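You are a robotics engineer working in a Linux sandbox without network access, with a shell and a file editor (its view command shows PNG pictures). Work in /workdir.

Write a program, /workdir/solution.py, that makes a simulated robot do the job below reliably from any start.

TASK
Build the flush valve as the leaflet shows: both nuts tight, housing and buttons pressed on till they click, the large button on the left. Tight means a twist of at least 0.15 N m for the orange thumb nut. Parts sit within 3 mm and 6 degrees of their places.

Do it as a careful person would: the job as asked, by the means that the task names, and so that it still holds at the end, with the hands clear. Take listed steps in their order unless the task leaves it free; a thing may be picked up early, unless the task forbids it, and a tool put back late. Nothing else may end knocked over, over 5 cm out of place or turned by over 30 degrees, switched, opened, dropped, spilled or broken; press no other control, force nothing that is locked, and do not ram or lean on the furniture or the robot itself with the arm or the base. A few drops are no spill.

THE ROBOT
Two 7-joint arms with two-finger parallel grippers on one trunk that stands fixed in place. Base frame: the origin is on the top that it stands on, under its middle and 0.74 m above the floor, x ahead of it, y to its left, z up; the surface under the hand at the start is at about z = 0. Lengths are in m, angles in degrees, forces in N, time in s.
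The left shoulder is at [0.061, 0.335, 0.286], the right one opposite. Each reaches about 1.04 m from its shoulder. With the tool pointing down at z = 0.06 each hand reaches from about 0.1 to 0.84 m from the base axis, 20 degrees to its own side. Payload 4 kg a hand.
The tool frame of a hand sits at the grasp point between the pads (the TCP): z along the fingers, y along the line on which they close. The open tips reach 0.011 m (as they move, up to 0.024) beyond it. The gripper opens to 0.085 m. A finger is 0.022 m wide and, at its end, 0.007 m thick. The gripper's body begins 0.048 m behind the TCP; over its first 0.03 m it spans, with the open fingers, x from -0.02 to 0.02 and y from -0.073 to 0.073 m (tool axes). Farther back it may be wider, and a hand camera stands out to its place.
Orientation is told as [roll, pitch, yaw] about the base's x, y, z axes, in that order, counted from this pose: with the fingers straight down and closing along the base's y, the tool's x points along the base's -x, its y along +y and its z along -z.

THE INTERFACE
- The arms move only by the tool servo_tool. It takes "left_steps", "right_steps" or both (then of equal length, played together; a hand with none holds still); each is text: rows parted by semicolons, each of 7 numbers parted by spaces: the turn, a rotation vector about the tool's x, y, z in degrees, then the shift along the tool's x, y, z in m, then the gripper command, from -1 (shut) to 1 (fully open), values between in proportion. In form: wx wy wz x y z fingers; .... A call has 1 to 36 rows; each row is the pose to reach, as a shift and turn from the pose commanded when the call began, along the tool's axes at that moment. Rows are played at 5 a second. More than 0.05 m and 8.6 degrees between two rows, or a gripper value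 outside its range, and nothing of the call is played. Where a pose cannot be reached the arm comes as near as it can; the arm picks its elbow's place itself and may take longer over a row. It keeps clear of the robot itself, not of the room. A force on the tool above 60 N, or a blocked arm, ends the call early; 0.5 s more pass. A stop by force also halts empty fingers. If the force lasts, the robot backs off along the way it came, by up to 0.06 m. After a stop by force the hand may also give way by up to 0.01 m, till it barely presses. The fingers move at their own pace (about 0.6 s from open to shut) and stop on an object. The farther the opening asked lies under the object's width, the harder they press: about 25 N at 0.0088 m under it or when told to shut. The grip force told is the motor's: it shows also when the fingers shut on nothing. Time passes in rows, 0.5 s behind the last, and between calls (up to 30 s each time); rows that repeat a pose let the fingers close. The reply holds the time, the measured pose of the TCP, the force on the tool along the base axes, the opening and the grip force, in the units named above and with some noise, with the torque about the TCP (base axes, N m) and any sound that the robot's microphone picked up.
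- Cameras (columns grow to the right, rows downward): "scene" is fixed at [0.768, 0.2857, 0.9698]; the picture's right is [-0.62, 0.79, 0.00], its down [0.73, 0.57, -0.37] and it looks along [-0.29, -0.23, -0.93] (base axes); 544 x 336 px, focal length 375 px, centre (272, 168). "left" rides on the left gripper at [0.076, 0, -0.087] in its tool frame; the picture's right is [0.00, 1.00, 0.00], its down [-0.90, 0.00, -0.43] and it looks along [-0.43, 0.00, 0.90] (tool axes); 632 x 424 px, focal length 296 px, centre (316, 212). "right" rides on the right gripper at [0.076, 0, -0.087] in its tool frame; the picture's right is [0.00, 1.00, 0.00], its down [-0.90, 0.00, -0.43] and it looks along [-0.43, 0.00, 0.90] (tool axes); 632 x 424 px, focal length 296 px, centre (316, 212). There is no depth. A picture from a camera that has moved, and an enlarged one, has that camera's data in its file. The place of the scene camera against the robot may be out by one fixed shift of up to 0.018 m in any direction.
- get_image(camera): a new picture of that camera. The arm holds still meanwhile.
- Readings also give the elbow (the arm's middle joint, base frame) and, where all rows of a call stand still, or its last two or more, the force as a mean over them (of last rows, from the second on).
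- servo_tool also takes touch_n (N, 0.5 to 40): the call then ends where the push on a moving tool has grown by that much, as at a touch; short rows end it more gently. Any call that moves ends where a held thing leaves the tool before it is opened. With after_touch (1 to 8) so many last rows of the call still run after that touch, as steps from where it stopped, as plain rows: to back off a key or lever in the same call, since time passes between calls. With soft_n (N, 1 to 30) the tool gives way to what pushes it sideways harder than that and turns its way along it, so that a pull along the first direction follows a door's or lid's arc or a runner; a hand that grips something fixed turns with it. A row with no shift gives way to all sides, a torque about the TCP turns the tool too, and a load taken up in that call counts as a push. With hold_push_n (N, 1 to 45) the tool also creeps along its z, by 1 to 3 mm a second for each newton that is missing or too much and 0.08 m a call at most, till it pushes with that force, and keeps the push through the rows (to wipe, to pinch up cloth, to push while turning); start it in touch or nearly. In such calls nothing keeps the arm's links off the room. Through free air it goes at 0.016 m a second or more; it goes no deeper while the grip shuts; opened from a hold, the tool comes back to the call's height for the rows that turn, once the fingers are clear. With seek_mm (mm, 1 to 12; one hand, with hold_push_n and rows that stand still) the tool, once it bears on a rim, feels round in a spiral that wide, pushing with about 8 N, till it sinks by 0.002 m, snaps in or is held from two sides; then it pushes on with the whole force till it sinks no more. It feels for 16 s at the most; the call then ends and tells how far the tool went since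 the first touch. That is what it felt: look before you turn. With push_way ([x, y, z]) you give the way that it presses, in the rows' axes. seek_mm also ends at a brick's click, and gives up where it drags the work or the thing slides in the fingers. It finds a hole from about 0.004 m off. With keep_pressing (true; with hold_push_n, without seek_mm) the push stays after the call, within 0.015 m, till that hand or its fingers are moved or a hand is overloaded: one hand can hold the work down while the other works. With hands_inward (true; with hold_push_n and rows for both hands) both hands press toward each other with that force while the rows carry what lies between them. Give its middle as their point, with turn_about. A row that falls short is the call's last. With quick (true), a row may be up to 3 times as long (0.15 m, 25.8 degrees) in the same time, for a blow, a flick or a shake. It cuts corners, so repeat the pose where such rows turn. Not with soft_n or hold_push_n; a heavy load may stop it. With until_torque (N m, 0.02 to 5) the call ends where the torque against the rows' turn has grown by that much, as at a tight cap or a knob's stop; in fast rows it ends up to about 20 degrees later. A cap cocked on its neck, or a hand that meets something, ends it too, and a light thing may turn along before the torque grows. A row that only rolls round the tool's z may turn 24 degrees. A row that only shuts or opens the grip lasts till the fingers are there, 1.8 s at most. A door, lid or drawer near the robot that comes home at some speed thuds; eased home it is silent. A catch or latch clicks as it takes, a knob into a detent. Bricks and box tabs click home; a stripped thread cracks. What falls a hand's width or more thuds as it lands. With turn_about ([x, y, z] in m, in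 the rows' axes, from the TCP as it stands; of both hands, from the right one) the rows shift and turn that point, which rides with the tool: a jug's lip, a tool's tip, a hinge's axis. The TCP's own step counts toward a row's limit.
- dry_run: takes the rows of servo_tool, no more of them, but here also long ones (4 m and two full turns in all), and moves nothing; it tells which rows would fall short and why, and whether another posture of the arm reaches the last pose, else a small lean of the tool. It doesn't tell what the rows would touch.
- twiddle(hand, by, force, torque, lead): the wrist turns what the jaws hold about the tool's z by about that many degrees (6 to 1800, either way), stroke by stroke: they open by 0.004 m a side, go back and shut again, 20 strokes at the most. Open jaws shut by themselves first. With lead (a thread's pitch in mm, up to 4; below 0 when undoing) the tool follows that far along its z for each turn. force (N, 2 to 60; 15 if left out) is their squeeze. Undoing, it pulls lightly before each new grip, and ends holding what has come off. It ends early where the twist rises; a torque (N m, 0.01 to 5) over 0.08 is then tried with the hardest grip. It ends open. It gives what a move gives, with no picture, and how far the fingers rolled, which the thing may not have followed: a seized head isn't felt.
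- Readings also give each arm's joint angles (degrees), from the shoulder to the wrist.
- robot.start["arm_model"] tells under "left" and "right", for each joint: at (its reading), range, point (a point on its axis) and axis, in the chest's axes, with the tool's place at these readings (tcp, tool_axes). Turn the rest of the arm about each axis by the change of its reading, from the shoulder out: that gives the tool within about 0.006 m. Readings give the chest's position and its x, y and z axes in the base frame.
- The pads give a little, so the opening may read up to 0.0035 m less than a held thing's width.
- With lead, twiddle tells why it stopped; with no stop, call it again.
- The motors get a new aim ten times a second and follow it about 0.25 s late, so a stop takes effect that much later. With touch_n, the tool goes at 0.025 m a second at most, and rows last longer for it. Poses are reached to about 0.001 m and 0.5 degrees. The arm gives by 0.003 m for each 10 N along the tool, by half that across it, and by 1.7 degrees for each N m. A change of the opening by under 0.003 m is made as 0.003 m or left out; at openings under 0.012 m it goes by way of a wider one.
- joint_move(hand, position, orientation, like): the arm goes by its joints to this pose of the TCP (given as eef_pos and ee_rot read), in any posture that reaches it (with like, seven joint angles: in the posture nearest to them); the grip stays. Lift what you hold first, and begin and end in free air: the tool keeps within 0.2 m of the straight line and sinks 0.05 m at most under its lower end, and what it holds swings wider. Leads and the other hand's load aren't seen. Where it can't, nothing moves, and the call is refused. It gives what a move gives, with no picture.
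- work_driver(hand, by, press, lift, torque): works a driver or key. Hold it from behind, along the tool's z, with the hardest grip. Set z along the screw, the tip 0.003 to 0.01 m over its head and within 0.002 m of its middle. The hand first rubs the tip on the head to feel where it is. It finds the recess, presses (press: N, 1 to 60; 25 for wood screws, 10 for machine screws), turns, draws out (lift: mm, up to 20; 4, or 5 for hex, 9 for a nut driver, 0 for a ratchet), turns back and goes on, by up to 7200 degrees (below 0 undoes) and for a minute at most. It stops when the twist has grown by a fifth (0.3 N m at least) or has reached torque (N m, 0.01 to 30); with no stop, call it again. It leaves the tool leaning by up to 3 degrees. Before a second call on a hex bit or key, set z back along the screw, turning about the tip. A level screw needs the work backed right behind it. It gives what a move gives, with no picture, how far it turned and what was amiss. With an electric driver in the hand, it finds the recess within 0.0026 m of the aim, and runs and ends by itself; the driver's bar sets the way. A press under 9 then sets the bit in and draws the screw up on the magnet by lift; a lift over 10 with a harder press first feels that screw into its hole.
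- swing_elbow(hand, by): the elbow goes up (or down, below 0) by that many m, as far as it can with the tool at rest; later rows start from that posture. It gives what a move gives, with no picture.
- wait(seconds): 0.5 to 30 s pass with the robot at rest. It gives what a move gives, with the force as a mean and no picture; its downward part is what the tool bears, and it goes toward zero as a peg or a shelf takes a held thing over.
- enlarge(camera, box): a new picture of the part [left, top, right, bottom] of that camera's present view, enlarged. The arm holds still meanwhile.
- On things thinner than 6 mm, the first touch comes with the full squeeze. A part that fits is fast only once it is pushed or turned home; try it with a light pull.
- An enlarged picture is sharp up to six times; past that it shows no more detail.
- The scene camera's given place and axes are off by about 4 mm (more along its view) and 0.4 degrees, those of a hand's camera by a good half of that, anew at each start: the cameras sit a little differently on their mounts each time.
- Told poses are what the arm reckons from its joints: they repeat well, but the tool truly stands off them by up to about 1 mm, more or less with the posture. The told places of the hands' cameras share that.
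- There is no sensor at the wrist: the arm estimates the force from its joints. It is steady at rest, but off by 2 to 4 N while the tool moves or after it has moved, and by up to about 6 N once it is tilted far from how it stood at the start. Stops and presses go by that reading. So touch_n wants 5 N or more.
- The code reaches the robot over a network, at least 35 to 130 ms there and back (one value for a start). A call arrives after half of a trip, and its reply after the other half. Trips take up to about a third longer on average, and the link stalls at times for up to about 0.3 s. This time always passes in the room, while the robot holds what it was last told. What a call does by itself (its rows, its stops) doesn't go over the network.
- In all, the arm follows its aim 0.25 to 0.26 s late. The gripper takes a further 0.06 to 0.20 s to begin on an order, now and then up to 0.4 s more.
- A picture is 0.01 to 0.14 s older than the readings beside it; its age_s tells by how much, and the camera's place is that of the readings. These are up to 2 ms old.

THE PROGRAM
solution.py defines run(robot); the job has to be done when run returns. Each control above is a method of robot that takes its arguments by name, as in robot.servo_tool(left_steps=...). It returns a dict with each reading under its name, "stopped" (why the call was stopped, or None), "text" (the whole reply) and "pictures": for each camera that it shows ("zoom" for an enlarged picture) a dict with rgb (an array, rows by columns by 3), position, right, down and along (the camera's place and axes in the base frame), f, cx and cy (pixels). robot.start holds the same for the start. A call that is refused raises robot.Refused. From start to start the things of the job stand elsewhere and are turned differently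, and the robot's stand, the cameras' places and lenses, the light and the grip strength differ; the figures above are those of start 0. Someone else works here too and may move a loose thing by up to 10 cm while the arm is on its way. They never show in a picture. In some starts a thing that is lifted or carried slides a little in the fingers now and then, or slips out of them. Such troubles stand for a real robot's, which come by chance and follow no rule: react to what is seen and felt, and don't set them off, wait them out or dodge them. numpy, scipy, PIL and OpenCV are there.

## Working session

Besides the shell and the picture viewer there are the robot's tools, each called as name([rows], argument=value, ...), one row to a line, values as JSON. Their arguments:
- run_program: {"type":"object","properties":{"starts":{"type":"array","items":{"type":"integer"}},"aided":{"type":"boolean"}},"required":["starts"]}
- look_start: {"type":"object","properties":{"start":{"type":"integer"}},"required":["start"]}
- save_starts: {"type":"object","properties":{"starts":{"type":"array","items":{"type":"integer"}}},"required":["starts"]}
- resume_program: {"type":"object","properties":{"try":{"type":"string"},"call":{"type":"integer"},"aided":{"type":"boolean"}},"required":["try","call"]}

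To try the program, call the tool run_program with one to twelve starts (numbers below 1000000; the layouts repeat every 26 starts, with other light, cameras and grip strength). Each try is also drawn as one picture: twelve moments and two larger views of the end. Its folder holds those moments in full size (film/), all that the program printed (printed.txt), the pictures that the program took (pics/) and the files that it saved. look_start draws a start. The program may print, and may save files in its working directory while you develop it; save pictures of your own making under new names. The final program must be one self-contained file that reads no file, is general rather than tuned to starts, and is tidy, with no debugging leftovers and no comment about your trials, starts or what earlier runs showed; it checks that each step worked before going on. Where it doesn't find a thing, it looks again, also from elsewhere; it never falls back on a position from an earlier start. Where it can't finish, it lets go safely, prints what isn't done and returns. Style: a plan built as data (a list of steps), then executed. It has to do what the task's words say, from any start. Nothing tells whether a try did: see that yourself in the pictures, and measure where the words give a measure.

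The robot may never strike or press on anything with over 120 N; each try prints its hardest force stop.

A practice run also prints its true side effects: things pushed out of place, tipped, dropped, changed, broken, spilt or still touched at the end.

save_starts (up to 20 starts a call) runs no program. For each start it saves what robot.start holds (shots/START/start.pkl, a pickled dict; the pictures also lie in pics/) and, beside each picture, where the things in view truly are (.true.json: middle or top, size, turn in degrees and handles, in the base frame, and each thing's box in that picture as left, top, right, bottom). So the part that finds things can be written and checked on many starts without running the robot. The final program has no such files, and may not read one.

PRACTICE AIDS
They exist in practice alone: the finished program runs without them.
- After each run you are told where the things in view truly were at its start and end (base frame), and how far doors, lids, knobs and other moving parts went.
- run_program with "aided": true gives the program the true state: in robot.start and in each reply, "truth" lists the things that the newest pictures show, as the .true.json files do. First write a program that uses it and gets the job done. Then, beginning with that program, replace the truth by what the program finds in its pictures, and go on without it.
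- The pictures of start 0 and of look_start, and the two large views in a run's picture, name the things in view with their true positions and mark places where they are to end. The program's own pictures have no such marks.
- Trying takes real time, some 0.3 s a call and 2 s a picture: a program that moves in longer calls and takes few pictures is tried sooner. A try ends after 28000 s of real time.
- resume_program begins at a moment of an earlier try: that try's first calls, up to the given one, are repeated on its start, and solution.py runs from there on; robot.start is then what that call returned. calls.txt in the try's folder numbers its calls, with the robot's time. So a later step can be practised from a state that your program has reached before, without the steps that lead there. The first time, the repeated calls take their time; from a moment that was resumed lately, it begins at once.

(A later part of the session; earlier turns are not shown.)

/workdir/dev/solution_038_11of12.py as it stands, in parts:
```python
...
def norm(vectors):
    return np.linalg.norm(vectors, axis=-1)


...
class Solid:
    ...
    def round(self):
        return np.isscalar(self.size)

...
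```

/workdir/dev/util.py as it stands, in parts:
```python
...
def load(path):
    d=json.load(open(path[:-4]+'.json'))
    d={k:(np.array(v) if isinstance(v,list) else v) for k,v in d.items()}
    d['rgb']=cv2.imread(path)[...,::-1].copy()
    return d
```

```bash
cd /workdir && python3 - <<'E'
import json,glob,cv2,numpy as np
fs=sorted(glob.glob('runs/038_start110/pics/*.json'))
sel=[f for f in fs if 470<=int(f.split('/')[-1][:3])<=585]
ims=[]
for f in sel:
    d=json.load(open(f)); n=f.split('/')[-1][:-5]
    print(n, [round(1000*x) for x in d['position']], [round(x,2) for x in d['along']], round(d['f']))
    im=cv2.resize(cv2.imread(f[:-5]+'.png'),(316,212)); cv2.putText(im,n,(3,14),0,0.5,(0,255,255),1); ims.append(im)
while len(ims)%6: ims.append(np.zeros_like(ims[0]))
cv2.imwrite('pics/m.png',np.vstack([np.hstack(ims[i:i+6]) for i in range(0,len(ims),6)]))
E
```

```text
472_zoom [554, 75, 352] [-0.37, -0.21, -0.9] 989
475_zoom [475, 162, 352] [-0.43, -0.0, -0.9] 986
479_zoom [551, 162, 160] [-0.43, -0.0, -0.9] 989
483_zoom [550, 162, 125] [-0.43, -0.0, -0.9] 986
487_zoom [551, 162, 150] [-0.43, -0.0, -0.9] 989
491_zoom [459, -93, 323] [-0.43, 0.01, -0.9] 528
495_zoom [535, -92, 321] [-0.43, 0.01, -0.9] 698
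517_zoom [538, -169, 352] [-0.31, 0.3, -0.9] 989
520_zoom [479, -94, 352] [-0.43, 0.06, -0.9] 989
523_zoom [555, -36, 352] [-0.37, -0.21, -0.9] 982
526_zoom [380, 114, 352] [0.0, -0.43, -0.9] 989
530_zoom [379, 190, 168] [0.0, -0.43, -0.9] 859
534_zoom [379, 190, 129] [0.0, -0.43, -0.9] 718
538_zoom [380, 190, 154] [0.0, -0.43, -0.9] 714
542_zoom [462, -36, 328] [-0.0, -0.43, -0.9] 523
546_zoom [462, 39, 327] [-0.0, -0.43, -0.9] 561
559_zoom [556, 18, 353] [-0.37, -0.21, -0.9] 832
563_zoom [480, -38, 353] [-0.43, 0.06, -0.9] 785
566_zoom [539, -113, 351] [-0.31, 0.3, -0.9] 800
569_zoom [375, 192, 351] [-0.43, 0.0, -0.9] 986
573_zoom [450, 192, 167] [-0.43, 0.0, -0.9] 989
577_zoom [451, 192, 132] [-0.43, 0.0, -0.9] 986
581_zoom [451, 192, 156] [-0.43, -0.0, -0.9] 989
```

View /workdir/pics/m.png

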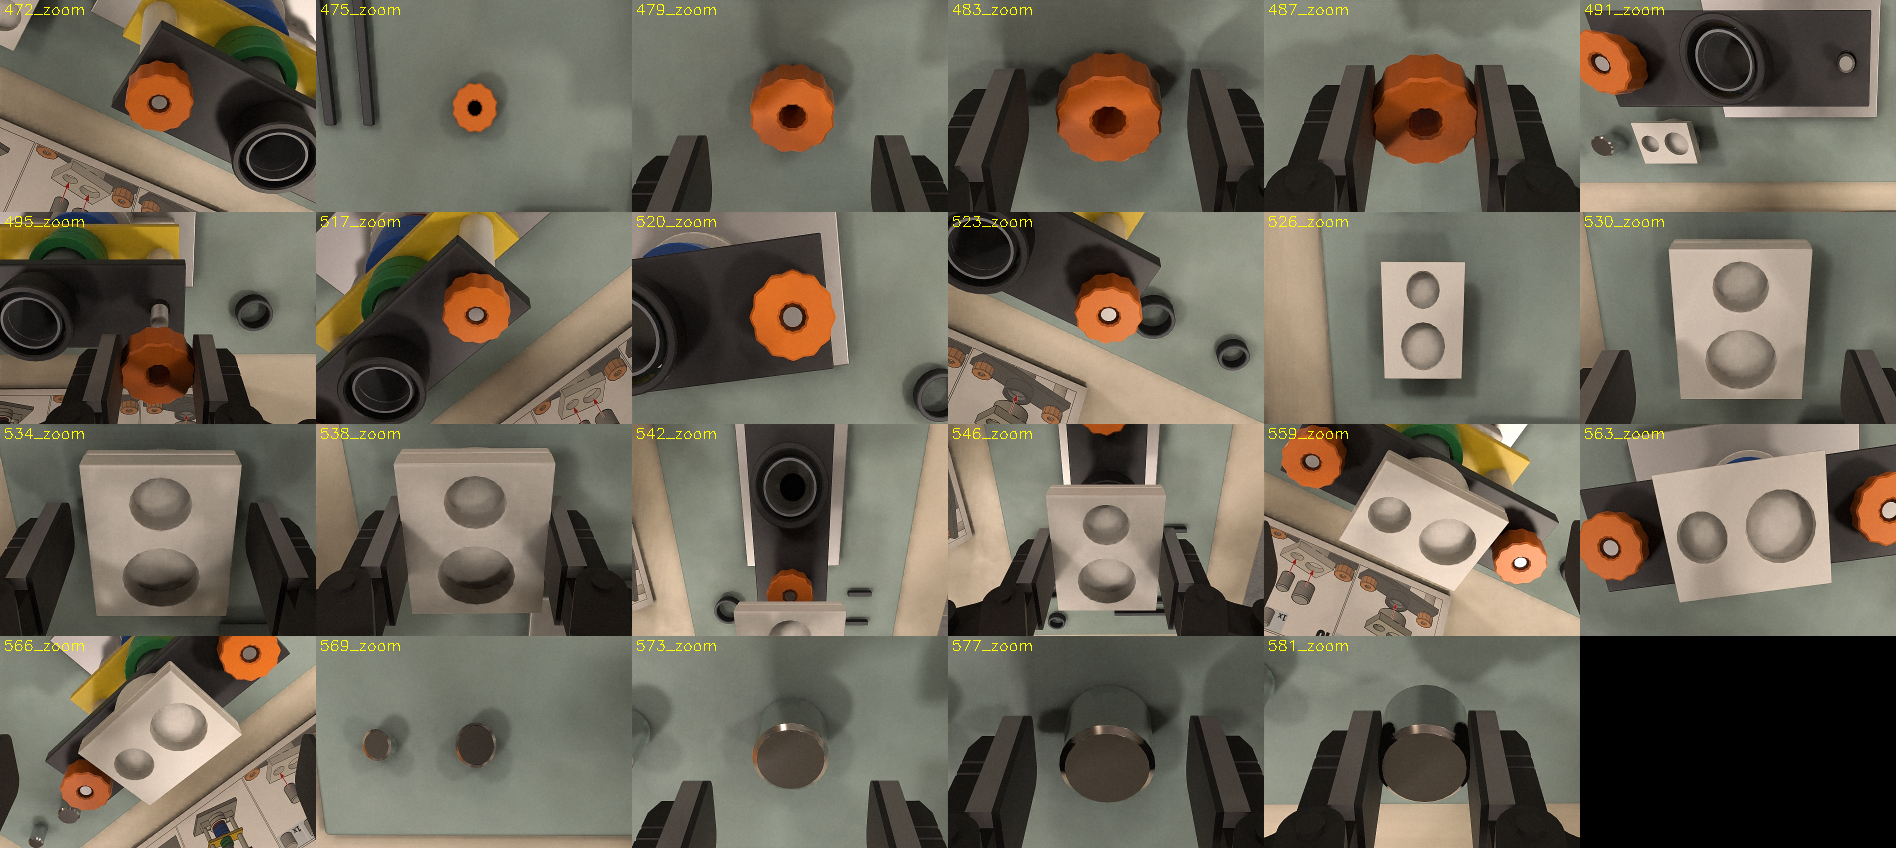

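```bash
cd /workdir && cat > dev/sheet.py <<'E'
import json,glob,cv2,numpy as np,sys
run,a,b=sys.argv[1],int(sys.argv[2]),int(sys.argv[3])
fs=sorted(glob.glob(f'/workdir/runs/{run}/pics/*.json'))
sel=[f for f in fs if a<=int(f.split('/')[-1].split('_')[0])<=b and 'true' not in f]
ims=[]
for f in sel:
    d=json.load(open(f)); n=f.split('/')[-1][:-5]
    print(n, [round(1000*x) for x in d['position']], [round(x,2) for x in d['along']], round(d['f']))
    im=cv2.resize(cv2.imread(f[:-5]+'.png'),(316,212)); cv2.putText(im,n,(3,14),0,0.5,(0,255,255),1); ims.append(im)
while len(ims)%5: ims.append(np.zeros_like(ims[0]))
cv2.imwrite('/workdir/pics/m.png',np.vstack([np.hstack(ims[i:i+5]) for i in range(0,len(ims),5)]))
E
python3 dev/sheet.py 038_start110 582 645
```

```text
587_left [431, -32, 376] [-0.22, 0.38, -0.9] 296
590_left [401, 54, 377] [-0.43, 0.0, -0.9] 296
593_left [430, 141, 376] [-0.21, -0.38, -0.9] 296
596_zoom [459, 177, 352] [-0.37, -0.21, -0.9] 989
599_zoom [384, 121, 352] [-0.42, 0.06, -0.9] 986
602_zoom [442, 45, 352] [-0.3, 0.3, -0.9] 986
606_zoom [365, 123, 352] [-0.24, 0.35, -0.9] 986
610_zoom [379, 202, 171] [-0.08, -0.51, -0.85] 986
614_zoom [388, 173, 147] [-0.08, -0.51, -0.85] 986
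618_zoom [373, 231, 194] [-0.08, -0.51, -0.86] 989
624_left [385, 150, 377] [-0.22, 0.37, -0.9] 296
627_left [354, 236, 376] [-0.43, -0.0, -0.9] 296
630_left [384, 322, 377] [-0.22, -0.37, -0.9] 296
633_zoom [416, 151, 353] [0.0, -0.43, -0.9] 989
636_zoom [428, 58, 351] [-0.26, -0.35, -0.9] 986
639_zoom [522, 70, 352] [-0.42, -0.11, -0.9] 986
643_zoom [472, 302, 351] [-0.37, -0.22, -0.9] 986
```

View /workdir/pics/m.png

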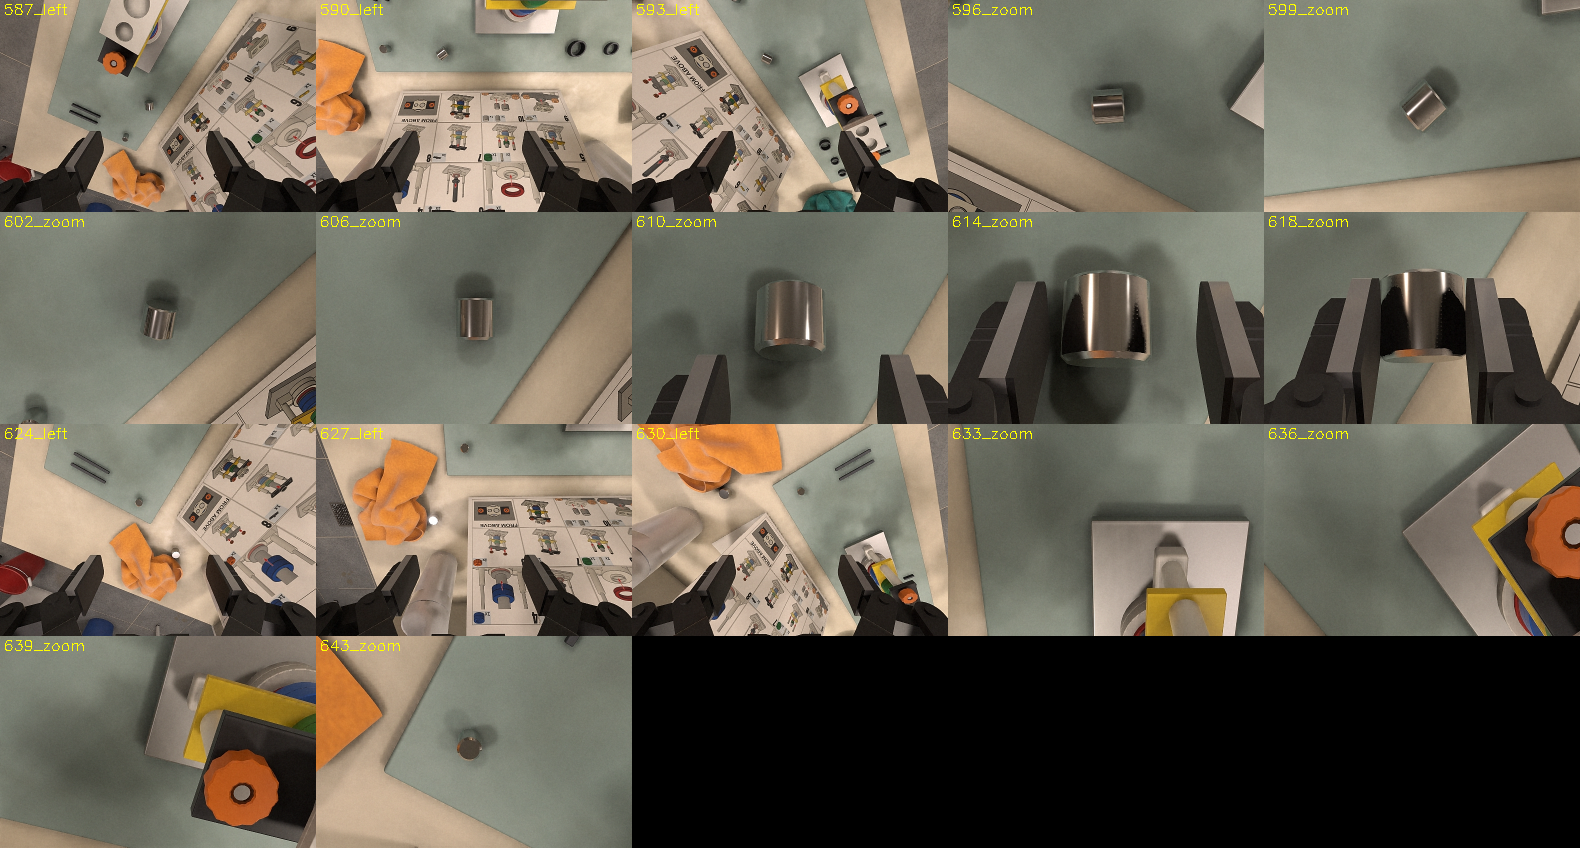

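```bash
cd /workdir && ls shots | head -40 | tr '\n' ' '; python3 - <<'E'
import json,glob
seen=0
for s in range(0,26):
    out=None
    for f in glob.glob(f'shots/{s}/pics/*.true.json')+glob.glob(f'shots/{s}/*.true.json'):
        d=json.load(open(f))
        things=d if isinstance(d,list) else d.get('things',d)
        for t in things:
            if 'leaflet' in t['name']: out=t
            if 'seat' in t['name']: seat=t
    if out: print(s,{k:v for k,v in out.items() if k not in('box',)}, seat['middle'])
E
cat dev/inject.py; cat dev/debug.py | head -90
```

```text
0 1 10 11 12 13 14 15 16 17 18 19 2 20 21 22 23 24 25 3 4 5 6 7 8 9 
# ---- practice harness: opens the fingers mid-carry to exercise the recovery
_rng = np.random.default_rng()
_play, _line_up, _carry = Hand.play, Job.line_up, Job.carry_out
def _carry_out(j, step):
    _S['drop'] = _rng.random() < (0.1 if PLAN.index(step) < 7 else 0.5); _carry(j, step)
def _lu(j, h, step):
    if _S['drop']:
        _S['drop'] = False; _S['left'] = _rng.uniform(30, 200 + norm((h.pose.p - j.place(step, 0).p)[:2]))
    try: _line_up(j, h, step)
    finally: _S['left'] = None
def _pl(h, poses, **o):
    if _S.get('left') is not None and h.load and not o:
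        at = h.aim.p
        for k, p in enumerate(poses):
            _S['left'] -= norm(p.p - at); at = p.p
            if _S['left'] < 0:
                _S['left'] = None; key = f'{h.name}_steps'; k = max(k - 1, 0)
                first = h.rows(poses[:k])[key]; h.asked = min(h.opening + 14, 85); poses = poses[:k + 3]
                r = h.robot.servo_tool(**{key: ';'.join(filter(None, (first, h.rows(poses[k:])[key])))})
                h.read(r); h.aim = poses[-1] if not r['stopped'] else h.pose
                log('DROP', h.load.kind.name, h.pose.p); h.load = None
                raise Setback('dropped for practice')
    return _play(h, poses, **o)
Hand.play, Job.line_up, Job.carry_out = _pl, _lu, _carry_out


# ---- development log (not part of the final program)
import time as _time, pickle as _pickle
np.set_printoptions(precision=1, suppress=True, linewidth=200)
_LOG = open('log.txt', 'w'); _ALL = open('all.txt', 'w'); _S = {'seat': True, 't': 0, 'n': 0, 'truth': []}; _REC = []
def log(*a): print(f"{_S['t']:.0f} #{_S['n']}", *a, file=_LOG, flush=True)
_KEY = {'valve seat': 'valve seat', 'seal': 'seal', 'overflow tube': 'overflow', 'large float': 'blue', 'small float': 'green', 'guide bridge': 'yellow', 'top bridge': 'black top', 'spacer sleeve': 'sleeve', 'thumb nut': 'nut', 'button housing': 'housing', 'large button': 'large chrome', 'small button': 'small chrome'}
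def _err(t):
    if t is None: return 'NONE'
    c = [u for u in _S['truth'] if _KEY[t.kind.name] in u['name']]
    if not c: return f'at {t.pose.p} tilt {t.pose.tilt:.1f}'
    u = min(c, key=lambda u: norm(np.array(u['centre']) * 1e3 - t.middle))
    return f"at {t.pose.p} tilt {t.pose.tilt:.1f} err {t.middle - np.array(u['centre']) * 1e3} truetilt {u['tilt']}"
class _Robot:
    def __init__(s, r): s.r = r; s.start = r.start; s.Refused = r.Refused
    def __getattr__(s, n):
        def f(**k):
            r = getattr(s.r, n)(**k); _S['n'] += 1; _S['t'] = r.get('time', _S['t'])
            if 'pictures' in r and r['pictures']: _S['truth'] = r.get('truth', [])
            side = k.get('hand') or ('left' if 'left_steps' in k else 'right')
            opt = {a: b for a, b in k.items() if 'steps' not in a}
            if n in ('servo_tool', 'twiddle') and (opt or r['stopped'] or r.get('heard')):
                extra = {a: b for a, b in r.items() if a not in ('text', 'truth', 'pictures', 'time') and not a.startswith(('left', 'right', 'chest', 'stopped'))}
                log('    ', n, *opt.values(), np.array(r[side + '_eef_pos']) * 1e3, 'F', np.array(r[side + '_wrist_force']), (r['stopped'] or '').split(': ')[-1][:30], extra or '', r['text'][-160:].replace('\n', ' ') if 'seek_mm' in k else '')
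            if n in ('servo_tool', 'twiddle', 'swing_elbow'): print(_S['n'], side, n[:2], k.get(side + '_steps', '').split(';')[-1], np.array(r[side + '_eef_pos']) * 1e3, np.array(r[side + '_ee_rot']), 'F', np.array(r[side + '_wrist_force']), f"w {r[side + '_grip_width'] * 1e3:.1f}", 'J', np.array(r[side + '_joint angles']).round(), 'E', (np.array(r[side + '_elbow']) * 1e3).round(), (r['stopped'] or '')[:60], r.get('heard') or '', (r['text'].split('as far as the arm can')[1].split('\n')[0] if 'as far as the arm can' in r['text'] else ''), file=_ALL, flush=True)
            return r
        return f
def _wrap(owner, name, after):
    g = owner.__dict__[name] if isinstance(owner, type) else owner[name]
    st = isinstance(g, staticmethod); g = g.__func__ if st else g
    def f(*a, **k):
        try: r = g(*a, **k)
        except Exception as e:
            log('  !', name, repr(e)); raise
        after(r, *a, **k); return r
    if isinstance(owner, type): setattr(owner, name, staticmethod(f) if st else f)
    else: owner[name] = f
def _look(v, h, *a):
    _REC.append(dict(n=_S['n'], hand=h.name, pose=(h.pose.p, h.pose.R), w=h.opening, mount=(h.mount.p, h.mount.R), load=h.load and (h.load.kind.name, h.load.pose.p, h.load.pose.R), truth=_S['truth'],
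                     things=[(t.kind.name if t.kind.name != 'holder' else next(k.name for k in (SEAL, TUBE, GUIDE_BRIDGE, SLEEVE) if k.holder is t.kind.solids[0]) + '/h', t.pose.p, t.pose.R) for t in (_S['job'].things[1:] if _S['job'].seat else [])]))
    _pickle.dump(_REC, open('rec.pkl', 'wb'))
_wrap(Hand, 'look', _look)
_wrap(Job, '__init__', lambda r, j, *a: _S.update(job=j))
_wrap(globals(), 'is_there', lambda r, t, v, o, e=0: (e > .3 or r and support(t, v, o) > .4) and log('    see', t.kind.name, r, f'{support(t, v, o):.2f}', _err(t)))
_wrap(Job, 'survey', lambda r, j, h: log('SURVEY', h.name, Pose().twist_to(h.mount), j.seat.pose.p, len(j.loose)))
_wrap(Job, 'follow_seat', lambda r, j, v: log('    seat', bool(r), f'{support(j.seat, v, without(j.things, j.seat)):.2f}', j.seat.pose.p, f'{j.seat.pose.yaw:.2f}'))
def _true(k, near):
    c = [u for u in _S['truth'] if _KEY[k.name] in u['name']]
    return min(c, key=lambda u: norm(np.array(u['centre']) * 1e3 - near)) if c else None
def _regard(r, j, h, v):
    u = _true(h.load.kind, h.held.middle); g = _S['grip'].middle
    log('  load', h.load.kind.name, 'moved', h.load.middle - g, f'{h.load.pose.tilt:.1f}', 'true', u and h.pose.local(np.array(u['centre']) * 1e3) - g, u and u['tilt'], f'w {h.opening:.1f}')
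_wrap(Job, 'regard_load', _regard)
_wrap(globals(), 'as_gripped', lambda r, h, p: _S.update(grip=r) or log('  grip', p.kind.name, f'yaw {h.pose.yaw:.0f}', h.pose.local(p.pose.p)))
_wrap(Job, 'line_up', lambda r, j, h, s: log('  lined', f'yaw {h.pose.yaw:.0f}', j.place(s, 0).p[:2], 'off', (h.held.pose.p - j.place(s, 0).p)[:2]))
_wrap(Hand, 'lower', lambda r, h, z, t: log('  lower', h.load.kind.name, f'to {z:.1f} got {h.height:.1f}'))
_wrap(Job, 'examine', lambda r, j, g, *a: log('  examine', g.kind.name, _err(r), 'for', g.middle))
_wrap(Job, 'best_fit', lambda r, j, g, v: log('    best', g[0].kind.name, r and f'{support(r, v, j.bodies):.2f}'))
_wrap(Job, 'hunt', lambda r, j, k, n: log('HUNTED', k.name, _err(r)))
_wrap(Job, 'lay_down', lambda r, j, h: log('LAID at', h.pose.p))
_wrap(Job, 'take_hold', lambda *a: None)
_wrap(Job, 'choose_grip', lambda r, j, p, o: log('  chose', r.p, f'room {j.left.leeway(r):.0f}/{j.right.leeway(r):.0f} yaw {r.yaw % 360:.0f} tilt {r.tilt:.0f} lean {(r.inverse() @ p.pose).tilt:.0f} gap {gaps(r, o, np.vstack([t.hull for t in j.things])).min():.1f}'))
_wrap(Job, 'inspect', lambda r, j, h, s: log('  inspect', s.kind.name, r and j.place(s, s.home).twist_to(r.pose)))
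_wrap(Job, 'fit', lambda r, j, p, s: log('DONE', s.kind.name))
_run = run
def run(robot):
    _run(_Robot(robot))Traceback (most recent call last):
  File "<stdin>", line 11, in <module>
KeyError: 'middle'
```

```bash
cd /workdir && python3 - <<'E'
import cv2,numpy as np
ims=[cv2.imread(f'runs/038_start110/pics/{n}_left.png') for n in (590,627,624,630)]
cv2.imwrite('pics/m.png',np.vstack([np.hstack(ims[:2]),np.hstack(ims[2:])]))
E
```

```text
(no output)
```

View /workdir/pics/m.png

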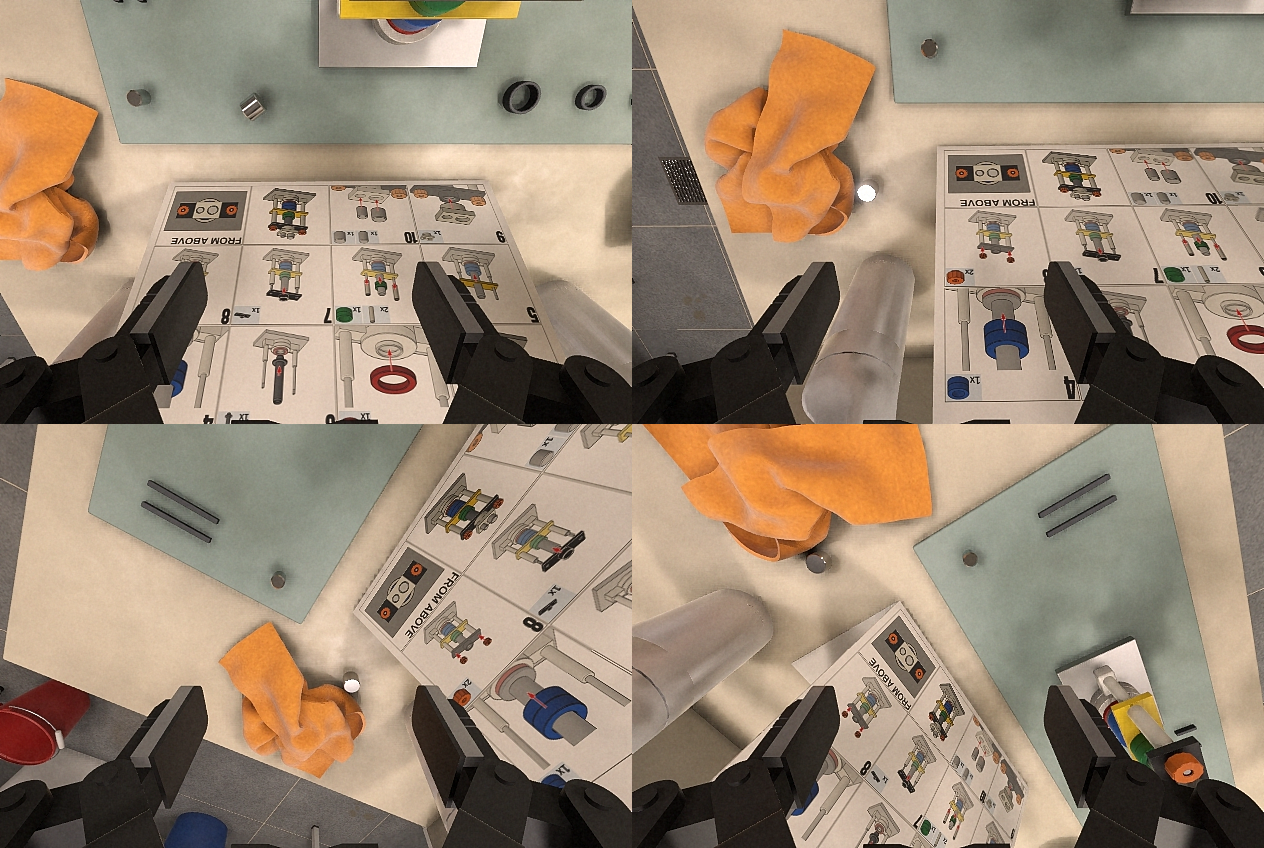

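```bash
cd /workdir && python3 - <<'E'
import json,glob
for s in range(0,26):
    out=seat=None
    for f in glob.glob(f'shots/{s}/pics/*.true.json')+glob.glob(f'shots/{s}/*.true.json'):
        d=json.load(open(f))
        things=d if isinstance(d,list) else d.get('things',d)
        for t in things:
            if 'leaflet' in t['name']: out=t
            if 'seat' in t['name']: seat=t
    if s==0: print(out)
    if out: print(s,out['centre'],out.get('size'),out.get('yaw'),out.get('tilt'), seat and seat['centre'])
E
cat > /tmp/tri.py <<'E'
import json,numpy as np
def ray(n,u,v):
    d=json.load(open(f'/workdir/runs/038_start110/pics/{n}_left.json'))
    w=np.array(d['right'])*(u-d['cx'])/d['f']+np.array(d['down'])*(v-d['cy'])/d['f']+np.array(d['along'])
    return 1000*np.array(d['position']),w/np.linalg.norm(w)
def tri(*rs):
    A=sum(np.eye(3)-np.outer(w,w) for p,w in rs); b=sum((np.eye(3)-np.outer(w,w))@p for p,w in rs); return np.linalg.solve(A,b).round()
def on(r,z=0): p,w=r; return (p+w*(z-p[2])/w[2]).round()
print('foot corner +y',tri(ray(590,167,182),ray(627,938-632,146),ray(624,357,612-424),ray(630,900-632,601-424)))
print('foot corner -y',on(ray(590,490,180)))
print('back corner',on(ray(630,792-632,662-424)))
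print('table',on(ray(624,4,659-424)),on(ray(624,35,0)),on(ray(624,430,828-424)),on(ray(627,760-632,350)),on(ray(627,930-632,348)))
print('post',on(ray(627,885-632,255)),on(ray(630,770-632,622-424)))
E
python3 /tmp/tri.py
```

```text
{'name': 'valve leaflet', 'centre': [0.163, 0.008, 0.133], 'size': [0.42, 0.193, 0.265], 'yaw': 92.0, 'tilt': 0, 'foot_top_z': [0.0, 0.265]}
0 [0.163, 0.008, 0.133] [0.42, 0.193, 0.265] 92.0 0 [0.46, 0.065, 0.099]
1 [0.178, 0.03, 0.133] [0.42, 0.193, 0.265] 86.0 0 [0.46, -0.035, 0.099]
2 [0.194, -0.033, 0.133] [0.42, 0.193, 0.265] 88.0 0 [0.46, -0.035, 0.099]
3 [0.179, -0.043, 0.133] [0.42, 0.193, 0.265] 95.0 0 [0.46, -0.035, 0.099]
4 [0.167, -0.023, 0.133] [0.42, 0.193, 0.265] 92.0 0 [0.46, 0.065, 0.099]
5 [0.178, 0.056, 0.133] [0.42, 0.193, 0.265] 94.0 0 [0.46, -0.035, 0.099]
7 [0.183, 0.013, 0.133] [0.42, 0.193, 0.265] 94.0 0 [0.46, -0.035, 0.099]
8 [0.189, -0.071, 0.133] [0.42, 0.193, 0.265] 90.0 0 [0.46, -0.035, 0.099]
9 [0.171, 0.038, 0.133] [0.42, 0.193, 0.265] 89.0 0 [0.46, 0.065, 0.099]
10 [0.171, -0.02, 0.133] [0.42, 0.193, 0.265] 87.0 0 [0.46, 0.015, 0.099]
11 [0.196, -0.011, 0.133] [0.42, 0.193, 0.265] 89.0 0 [0.46, -0.035, 0.099]
12 [0.185, -0.046, 0.133] [0.42, 0.193, 0.265] 85.0 0 [0.46, -0.035, 0.099]
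13 [0.188, -0.055, 0.133] [0.42, 0.193, 0.265] 89.0 0 [0.46, -0.035, 0.099]
14 [0.179, 0.054, 0.133] [0.42, 0.193, 0.265] 87.0 0 [0.46, -0.035, 0.099]
15 [0.197, 0.003, 0.133] [0.42, 0.193, 0.265] 87.0 0 [0.46, -0.035, 0.099]
16 [0.18, 0.009, 0.133] [0.42, 0.193, 0.265] 85.0 0 [0.46, 0.065, 0.099]
17 [0.179, -0.006, 0.133] [0.42, 0.193, 0.265] 96.0 0 [0.46, -0.035, 0.099]
19 [0.172, -0.007, 0.133] [0.42, 0.193, 0.265] 93.0 0 [0.46, 0.065, 0.099]
20 [0.2, -0.026, 0.133] [0.42, 0.193, 0.265] 92.0 0 [0.46, -0.035, 0.099]
21 [0.18, 0.001, 0.133] [0.42, 0.193, 0.265] 92.0 0 [0.46, -0.035, 0.099]
22 [0.176, -0.037, 0.133] [0.42, 0.193, 0.265] 92.0 0 [0.46, 0.015, 0.099]
23 [0.18, 0.003, 0.133] [0.42, 0.193, 0.265] 91.0 0 [0.46, 0.065, 0.099]
24 [0.191, -0.057, 0.133] [0.42, 0.193, 0.265] 92.0 0 [0.46, -0.035, 0.099]
25 [0.188, 0.048, 0.133] [0.42, 0.193, 0.265] 94.0 0 [0.46, -0.035, 0.099]
foot corner +y [270. 246.  14.]
foot corner -y [ 270. -177.    0.]
back corner [ 73. 245.   0.]
table [671. 566.   0.] [674. 239.   0.] [-122.  562.    0.] [-99. 574.   0.] [-96. 268.   0.]
post [103. 330.   0.] [ 91. 308.   0.]
```

```bash
cd /workdir && python3 - <<'E'
import pickle,numpy as np
s=pickle.load(open('shots/0/start.pkl','rb'))
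m=s['arm_model']['left']; print(m['range']); print(np.round(m['point'],3)); print(m['tcp'])
p=1000*np.array([*m['point'][1::2],m['tcp']]); print(np.linalg.norm(np.diff(p,axis=0),axis=1))
E
for r in runs/03[0-5]_*; do n=$(grep -c DROP $r/log.txt 2>/dev/null); [ "${n:-0}" -gt 0 ] && echo "$r drops $n: $(tail -1 $r/printed.txt | cut -c1-70)"; done; grep -h "HUNTED" runs/0[23]*/log.txt | sed 's/err.*//' | awk '{$1="";$2="";$3=""; print}' | sort | head -100
```

```text
[[-175.0, 175.0], [-126.0, 126.0], [-175.0, 175.0], [2.0, 145.0], [-175.0, 175.0], [-117.0, 117.0], [-175.0, 175.0]]
[[ 0.06   0.33  -0.128]
 [ 0.061  0.335  0.   ]
 [ 0.166  0.316  0.181]
 [ 0.272  0.284  0.36 ]
 [ 0.443  0.394  0.312]
 [ 0.529  0.452  0.288]
 [ 0.529  0.452  0.121]]
[0.5287, 0.4515, -0.0214]
[420.8494624  314.43519205 309.50003231]
runs/030_start86 drops 1: Stopped: the top bridge could not be fitted. Not fitted: top bridge, t
runs/030_start87 drops 1: Stopped: the seal was not found. Not fitted: seal, overflow tube, larg
runs/030_start88 drops 1: Stopped: the left arm did not get where it was sent: it fell short. No
runs/030_start89 drops 2: The valve is built.
runs/030_start90 drops 6: Stopped: the right arm did not get where it was sent: it fell short. N
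runs/030_start91 drops 4: Stopped: the thumb nut could not be fitted. Not fitted: thumb nut, but
runs/030_start92 drops 1: Stopped: the part slipped out of the fingers. Not fitted: seal, overfl
runs/030_start93 drops 3: Stopped: the small button could not be fitted. Not fitted: small butto
runs/032_start100 drops 4: The valve is built.
runs/032_start94 drops 3: Stopped: the small button could not be fitted. Not fitted: small butto
runs/032_start95 drops 3: Stopped: the button housing could not be fitted. Not fitted: button ho
runs/032_start96 drops 3: The valve is built.
runs/032_start97 drops 3: Stopped: the thumb nut could not be fitted. Not fitted: thumb nut, but
runs/032_start98 drops 3: The valve is built.
runs/032_start99 drops 5: The valve is built.
runs/035_start102 drops 2: Stopped: the thumb nut could not be fitted. Not fitted: thumb nut, but
runs/035_start103 drops 5: Stopped: the large button was not found. Not fitted: large button, sma
runs/035_start104 drops 4: The valve is built.
runs/035_start105 drops 4: The valve is built.
runs/035_start106 drops 4: The valve is built.
runs/035_start107 drops 4: Stopped: the thumb nut could not be fitted. Not fitted: thumb nut, but
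runs/035_start108 drops 5: Stopped: the thumb nut could not be fitted. Not fitted: thumb nut, but
runs/035_start109 drops 2: The valve is built.
   button housing at [262.5 35. 17.6] tilt 101.8
   button housing at [307.2 -10.7 34.1] tilt 163.8
   button housing at [339.8 70.8 37.8] tilt 179.8
   button housing at [343.6 64.4 38.7] tilt 179.7
   button housing at [352.3 108.3 10. ] tilt 0.0
   button housing at [405.9 135.6 20.1] tilt 28.8
   button housing at [414.2 29. 22.5] tilt 0.8
   button housing at [430. 103. 38.2] tilt 89.3
   button housing at [430.8 102.4 43. ] tilt 89.9
   guide bridge at [ 377.4 -124. 10. ] tilt 0.0
   guide bridge at [ 377.4 -124. 10. ] tilt 0.0
   guide bridge at [ 377.4 -124.1 10. ] tilt 0.0
   guide bridge at [ 377.5 -124.2 10. ] tilt 0.0
   guide bridge at [ 377.6 -124.1 10. ] tilt 0.0
   guide bridge at [ 377.6 -124.1 10. ] tilt 0.0
   guide bridge at [ 377.6 -124.1 10. ] tilt 0.0
   guide bridge at [ 377.7 -124.1 10. ] tilt 0.0
   guide bridge at [ 377.7 -124.1 10. ] tilt 0.0
   guide bridge at [ 483.3 -199. 10. ] tilt 0.0
   guide bridge at [ 507.3 -192.6 15.5] tilt 3.0
   guide bridge at [ 510.7 -159.7 18.9] tilt 6.8
   guide bridge at [ 510.9 -153.5 18. ] tilt 0.0
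   guide bridge at [ 513.5 -151.2 19.8] tilt 8.2
   large button at [ 369.1 -258. 11.5] tilt 28.8
   large button at [374.6 275.2 9.4] tilt 0.5
   large button at [375.4 126.6 10. ] tilt 0.3
   large button at [378.8 54.2 9.5] tilt 0.2
   large button at [379.6 93.4 10. ] tilt 0.0
   large button at [380. 148.8 10.3] tilt 0.4
   large button at [389.9 21.4 9.9] tilt 0.5
   large float at [ 410.3 -218.8 10. ] tilt 0.0
   large float at [ 428.3 -230. 10. ] tilt 0.0
   large float at [ 447. -144.9 48.3] tilt 161.0
   large float at [ 455.4 -151.1 10. ] tilt 0.0
   large float at [ 461.6 -180.2 10. ] tilt 0.0
   large float at [ 462.1 -129.8 10. ] tilt 0.0
   overflow tube at [ 343. -119.9 39.2] tilt 100.5
   overflow tube at [ 343.4 -120. 40. ] tilt 100.6
   overflow tube at [ 350.7 -136.6 38.5] tilt 100.5
   overflow tube at [ 381.8 -129.1 10. ] tilt 0.0
   overflow tube at [ 431.2 -234.1 10. ] tilt 0.0
   overflow tube at [ 548.7 -158.7 36.8] tilt 93.5
   overflow tube at [ 548.9 -158. 38.1] tilt 94.0
   overflow tube at [ 549.5 -158.3 38. ] tilt 93.8
   overflow tube at [ 549.8 -158.8 38.1] tilt 93.9
   overflow tube at [ 550. -156.5 38.2] tilt 94.0
   overflow tube at [ 550.3 -158.2 37.2] tilt 93.5
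   overflow tube at [ 551. -156.2 37.7] tilt 94.0
   overflow tube at [ 552.5 -159.2 37. ] tilt 93.7
   overflow tube at [ 553.8 -111.1 37.4] tilt 93.5
   overflow tube at [281.8 11.4 26.9] tilt 92.0
   overflow tube at [385.9 -48. 10. ] tilt 0.0
   seal at [ 501.7 -134.8 18.5] tilt 19.2
   seal at [ 505. -137.4 25.9] tilt 161.1
   seal at [ 510. -145.5 21.4] tilt 171.6
   seal at [ 520.6 -151.6 22.1] tilt 169.9
   seal at [ 542. -188.3 18. ] tilt 0.0
   small button at [ 377.3 -324.6 16.9] tilt 161.5
   small button at [ 377.9 -260.7 19.9] tilt 161.2
   small button at [ 380.5 -333. 24.7] tilt 120.5
   small button at [ 380.8 -256.9 32.3] tilt 152.0
   small button at [179.5 28. 154.3] tilt 154.6
   small button at [252. 84.7 35.6] tilt 160.5
   small button at [266.7 48.6 55.5] tilt 160.0
   small button at [331.9 398.3 8.7] tilt 90.1
   small button at [339.8 204. 10. ] tilt 0.0
   small button at [368.7 189.3 10. ] tilt 0.0
   small button at [374.4 250.1 10. ] tilt 0.0
   small button at [374.8 250.6 30. ] tilt 179.6
   small button at [375.2 251. 10. ] tilt 0.0
   small button at [375.9 249.9 10. ] tilt 0.0
   small button at [375.9 250.9 10. ] tilt 0.0
   small button at [381. 206.8 9.8] tilt 0.6
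   small button at [383. 90.5 19.9] tilt 90.6
   small button at [383.7 90.4 17.8] tilt 90.4
   small button at [384.7 310.7 9.8] tilt 0.2
   small button at [395.5 162.4 10.1] tilt 0.1
   small button at [407.1 -28.3 37.6] tilt 84.7
   small button at [429.8 26.2 23. ] tilt 0.0
   small button at [443.1 -17.6 112.7] tilt 8.0
   small button at [446.8 122. 39.9] tilt 105.8
   small button at [448.2 122.2 38.9] tilt 92.7
   small button at [449.5 -93.7 43.8] tilt 97.2
   small button at [460.7 5.3 103.5] tilt 107.1
   small button at [473.8 -56.4 174.5] tilt 7.4
   small button at [492.5 80.6 23.5] tilt 102.7
   small float at [502.7 123.8 10. ] tilt 0.0
   small float at [523.9 164.4 10. ] tilt 0.0
   small float at [568.2 172.4 10. ] tilt 0.0
   spacer sleeve at [ 374.6 -256.9 17.4] tilt 36.0
   spacer sleeve at [ 383.2 -181.9 37.9] tilt 107.7
   spacer sleeve at [ 394.7 -284. 18.4] tilt 91.0
   spacer sleeve at [ 397. -214.3 11. ] tilt 0.3
   spacer sleeve at [ 397.6 -208.5 10. ] tilt 0.0
   spacer sleeve at [ 398.5 -138.7 17.6] tilt 89.1
   spacer sleeve at [ 399.5 -193.7 10. ] tilt 0.0
   spacer sleeve at [ 401.1 -175.6 18.7] tilt 89.5
   spacer sleeve at [ 406.5 -118.3 18.7] tilt 90.9
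   spacer sleeve at [ 428.6 -192.5 18.2] tilt 90.6
   spacer sleeve at [ 446.9 -395.7 8.2] tilt 89.2
```

```bash
cd /workdir && cat dev/sub.py; sed -n 1,60p dev/t_surv.py; ls dev; ls runs | tr '\n' ' ' | tail -c 900
```

```text
def sub(f,*pairs):
    p=f if '/' in f else [x for x in __import__('glob').glob(f'/workdir/src/{f}*.py')][0]
    s=open(p).read()
    for a,b in pairs:
        assert a in s,(f,a)
        s=s.replace(a,b)
    open(p,'w').write(s)
exec(open('dev/t_hunt.py').read().rsplit("if __name__",1)[0])
for f in ('p5_hand','p6_plan'): exec(open(f'src/{f}.py').read())
for run in sys.argv[1:]:
    R=record(run); ns=sorted(R); loose=[]; out=[]; t0=time.time()
    for h,side in ((0,1),(1,-1)):
        V,U=triple(R,ns[7*h+6]); seat=V[0].things[0]; B=Thing(BENCH,seat.pose.at_height(0))
        O=Overview(V,seat.pose.p+(0,190*side,0)); board=O.tops([B])[BOARD]
        parts,known=[],[t.kind for t in loose]
        for kind in sorted((s.kind for s in PLAN),key=lambda k:-k.radius):
            if kind in known: known.remove(kind); continue
            others=[B,seat,Thing(WEB,seat.pose)]+loose+parts
            S=[p for p in O.standing(kind,board,others) if (p.middle-seat.middle)[1]*side>0]
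            parts+=S[:1]
            if S:
                d=min([norm(S[0].middle-1e3*np.array(u['centre'])) for u in true_of(U,kind,[])],default=999)
                sc=support(S[0],V,others); far=[support(s,V,others) for s in S if norm(s.middle-S[0].middle)>10]
                if d>4 or 'button' in kind.name[-6:]: out.append(f'{kind.name} {sc:.2f}/{max(far,default=0):.2f}'+(f' ERR {d:.0f} {S[0].middle.round()}' if d>4 else ''))
        loose+=parts
    print(run,len(loose),f'{time.time()-t0:.0f}s',out,flush=True)
base.py
brief.sh
build.sh
core0.py
debug.py
geo.py
geo2.py
geo3.py
hand0.py
hm.py
inject.py
m.py
m19.pkl
mounts.pkl
prof.py
sheet.py
solution_038_11of12.py
src_v1
src_v2a
src_v2b
src_v2c
src_v2d
src_v2e
story.sh
sub.py
t1.py
t2.py
t3.py
t4.py
t_again.py
t_b.py
t_cal.py
t_chance.py
t_close.py
t_dims.py
t_flip.py
t_grip.py
t_house.py
t_hunt.py
t_ins.py
t_lee.py
t_margin.py
t_ov.py
t_show.py
t_surv.py
util.py
x_post.py
x_reach.py
x_settle.py
x_side.py
 025_start61 026_start58 027_start57 027_start58 027_start60 027_start61 027_start62 027_start63 028_start64 028_start65 028_start66 028_start67 028_start68 028_start69 028_start70 028_start71 028_start72 028_start73 028_start74 028_start75 029_start76 029_start77 029_start78 029_start79 029_start80 029_start81 029_start82 029_start83 029_start84 029_start85 030_start86 030_start87 030_start88 030_start89 030_start90 030_start91 030_start92 030_start93 031_start76 031_start89 032_start100 032_start101 032_start94 032_start95 032_start96 032_start97 032_start98 032_start99 033_start97 034_start97 035_start102 035_start103 035_start104 035_start105 035_start106 035_start107 035_start108 035_start109 036_start108 036_start97 037_start97 038_start110 038_start111 038_start112 038_start113 038_start114 038_start115 038_start116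 038_start117 038_start118 038_start119 038_start120 038_start121 
```

```bash
cd /workdir && cat dev/t_hunt.py; cat dev/base.py; sed -n 1,40p dev/util.py; nproc
```

```text
exec(open('dev/t_ov.py').read())
import re
def context(V):
    T=V[0].things; P=[t for t in T if t.kind.name!='holder']
    if not any(t.kind is WEB for t in P): P.append(Thing(WEB,T[0].pose))
    return P,[t for t in T if t.kind.name=='holder'],Thing(BENCH,T[0].pose.at_height(0))
for f in ('p5_hand','p6_plan','p7_job'): exec(open(f'src/{f}.py').read())
def job(V):
    P,H,B=context(V); j=Job.__new__(Job); j.seat,j.bench,j.holders=P[0],B,H
    F=[t for t in P[1:] if t.kind is not WEB and norm((t.pose.p-P[0].pose.p)[:2])<60 and t.pose.p[2]>30]
    j.fitted=dict(zip(PLAN,F)); j.loose=[t for t in P[1:] if t.kind is not WEB and t not in F]; return j
def triple(R,n,k=3):
    ns=sorted(R); i=ns.index(n); return [rview(R[m]) for m in ns[i-k+1:i+1]],[u for m in ns[i-k+1:i+1] for u in R[m]['truth']]
def true_of(U,kind,P):
    U={tuple(u['centre']):u for u in U if any(k is kind and a in u['name'] for a,k in NAMES.items())}
    return [u for u in U.values() if all(norm(p.middle-1e3*np.array(u['centre']))>8 for p in P if p.kind is kind)]
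def hunt(run,n,kind,place=None):
    R=record(run); V,U=triple(R,n); P,H,B=context(V); U=true_of(U,kind,P)
    place=V[1].pose.p-(30,0,0); t0=time.time(); O=Overview(V,place,P+H+[B])
    out=[O.strays(kind,bases,45) for bases in ([B],P+H)]
    def d(s): return min([norm(s.middle-1e3*np.array(u['centre'])) for u in U],default=999)
    inside=[u for u in U if abs(1e3*np.array(u['centre'])-place)[:2].max()<220]
    print(run,n,kind.name,f'{time.time()-t0:.0f}s',[(*map(int,np.round(1e3*np.array(u['centre']))),u['tilt']) for u in inside][:1],' || '.join(' '.join(f"{'*'*int(d(s)<12)}{support(s,V,P):.2f}@{s.pose.tilt:.0f}" for s in S[:4]) for S in out),flush=True)
    return V,out
def hunts(run):
    R=record(run); ns=sorted(R); L=open(f'runs/{run}/log.txt').read().split('\n')
    for i in range(2,len(ns)):
        if ns[i]>34 and all('zoom' not in R[k]['f'] for k in ns[i-2:i+1]) and all(abs(R[k]['pose'][0][2]-300)<4 for k in ns[i-2:i+1]) and (not abs(R[ns[i-3]]['pose'][0][2]-300)<4 or any(f'#{ns[i]} ' in l for l in L)):
            l=next((l for l in L if f'#{ns[i]} ' in l and ' see ' in l),None)
            if l: yield ns[i],KINDS[re.search(r'see (.*) (True|False)',l).group(1)]
if __name__=='__main__':
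    for a in sys.argv[1:]:
        if ',' in a: r,n,k=a.split(','); hunt(r,int(n),KINDS[k])
        else:
            for n,k in list(hunts(a))[:9]: hunt(a,n,k)
import numpy as np, cv2, pickle
from scipy.spatial.transform import Rotation as Rot
R0=np.diag([-1.,1,-1])
def rmat(rpy): return Rot.from_euler('xyz',rpy,degrees=True).as_matrix()@R0
class Arm:
    def __init__(s,robot,name):
        s.r=robot;s.n=name;s.last=robot.start
        s.p=np.array(robot.start[name+'_eef_pos']);s.R=rmat(robot.start[name+'_ee_rot']);s.g=1
    def rows(s,p,R,step=0.04,rstep=7.5,g=None):
        g=s.g if g is None else g
        d=s.R.T@(np.array(p)-s.p); w=Rot.from_matrix(s.R.T@R).as_rotvec(degrees=True)
        n=int(max(1,np.ceil(np.linalg.norm(d)/step),np.ceil(np.linalg.norm(w)/rstep)))
        return n,d,w,g
    def go(s,p,rpy=(0,0,0),g=None,step=0.04,**kw):
        R=rmat(rpy)
        while True:
            n,d,w,g=s.rows(p,R,step,g=g)
            m=min(n,36)
            rows=';'.join(' '.join(f'{v:.5f}' for v in [*(w*k/n),*(d*k/n),g]) for k in range(1,m+1))
            r=s.r.servo_tool(**{s.n+'_steps':rows},**kw)
            s.p=s.p+s.R@d*m/n; s.R=s.R@Rot.from_rotvec(w*m/n,degrees=True).as_matrix(); s.g=g
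            if r['stopped']:
                s.p=np.array(r[s.n+'_eef_pos']);s.R=rmat(r[s.n+'_ee_rot'])
                print('STOP',r['stopped']);break
            if m==n:break
        s.last=r
        print(s.n,np.round(p,4),rpy,'->',r[s.n+'_eef_pos'],r[s.n+'_ee_rot'],r[s.n+'_wrist_force'],r[s.n+'_grip_width'],r[s.n+'_joint angles'],list(r.get('pictures',{})))
        return r
import json,glob,cv2,numpy as np
def load(path):
    d=json.load(open(path[:-4]+'.json'))
    d={k:(np.array(v) if isinstance(v,list) else v) for k,v in d.items()}
    d['rgb']=cv2.imread(path)[...,::-1].copy()
    return d
2
```

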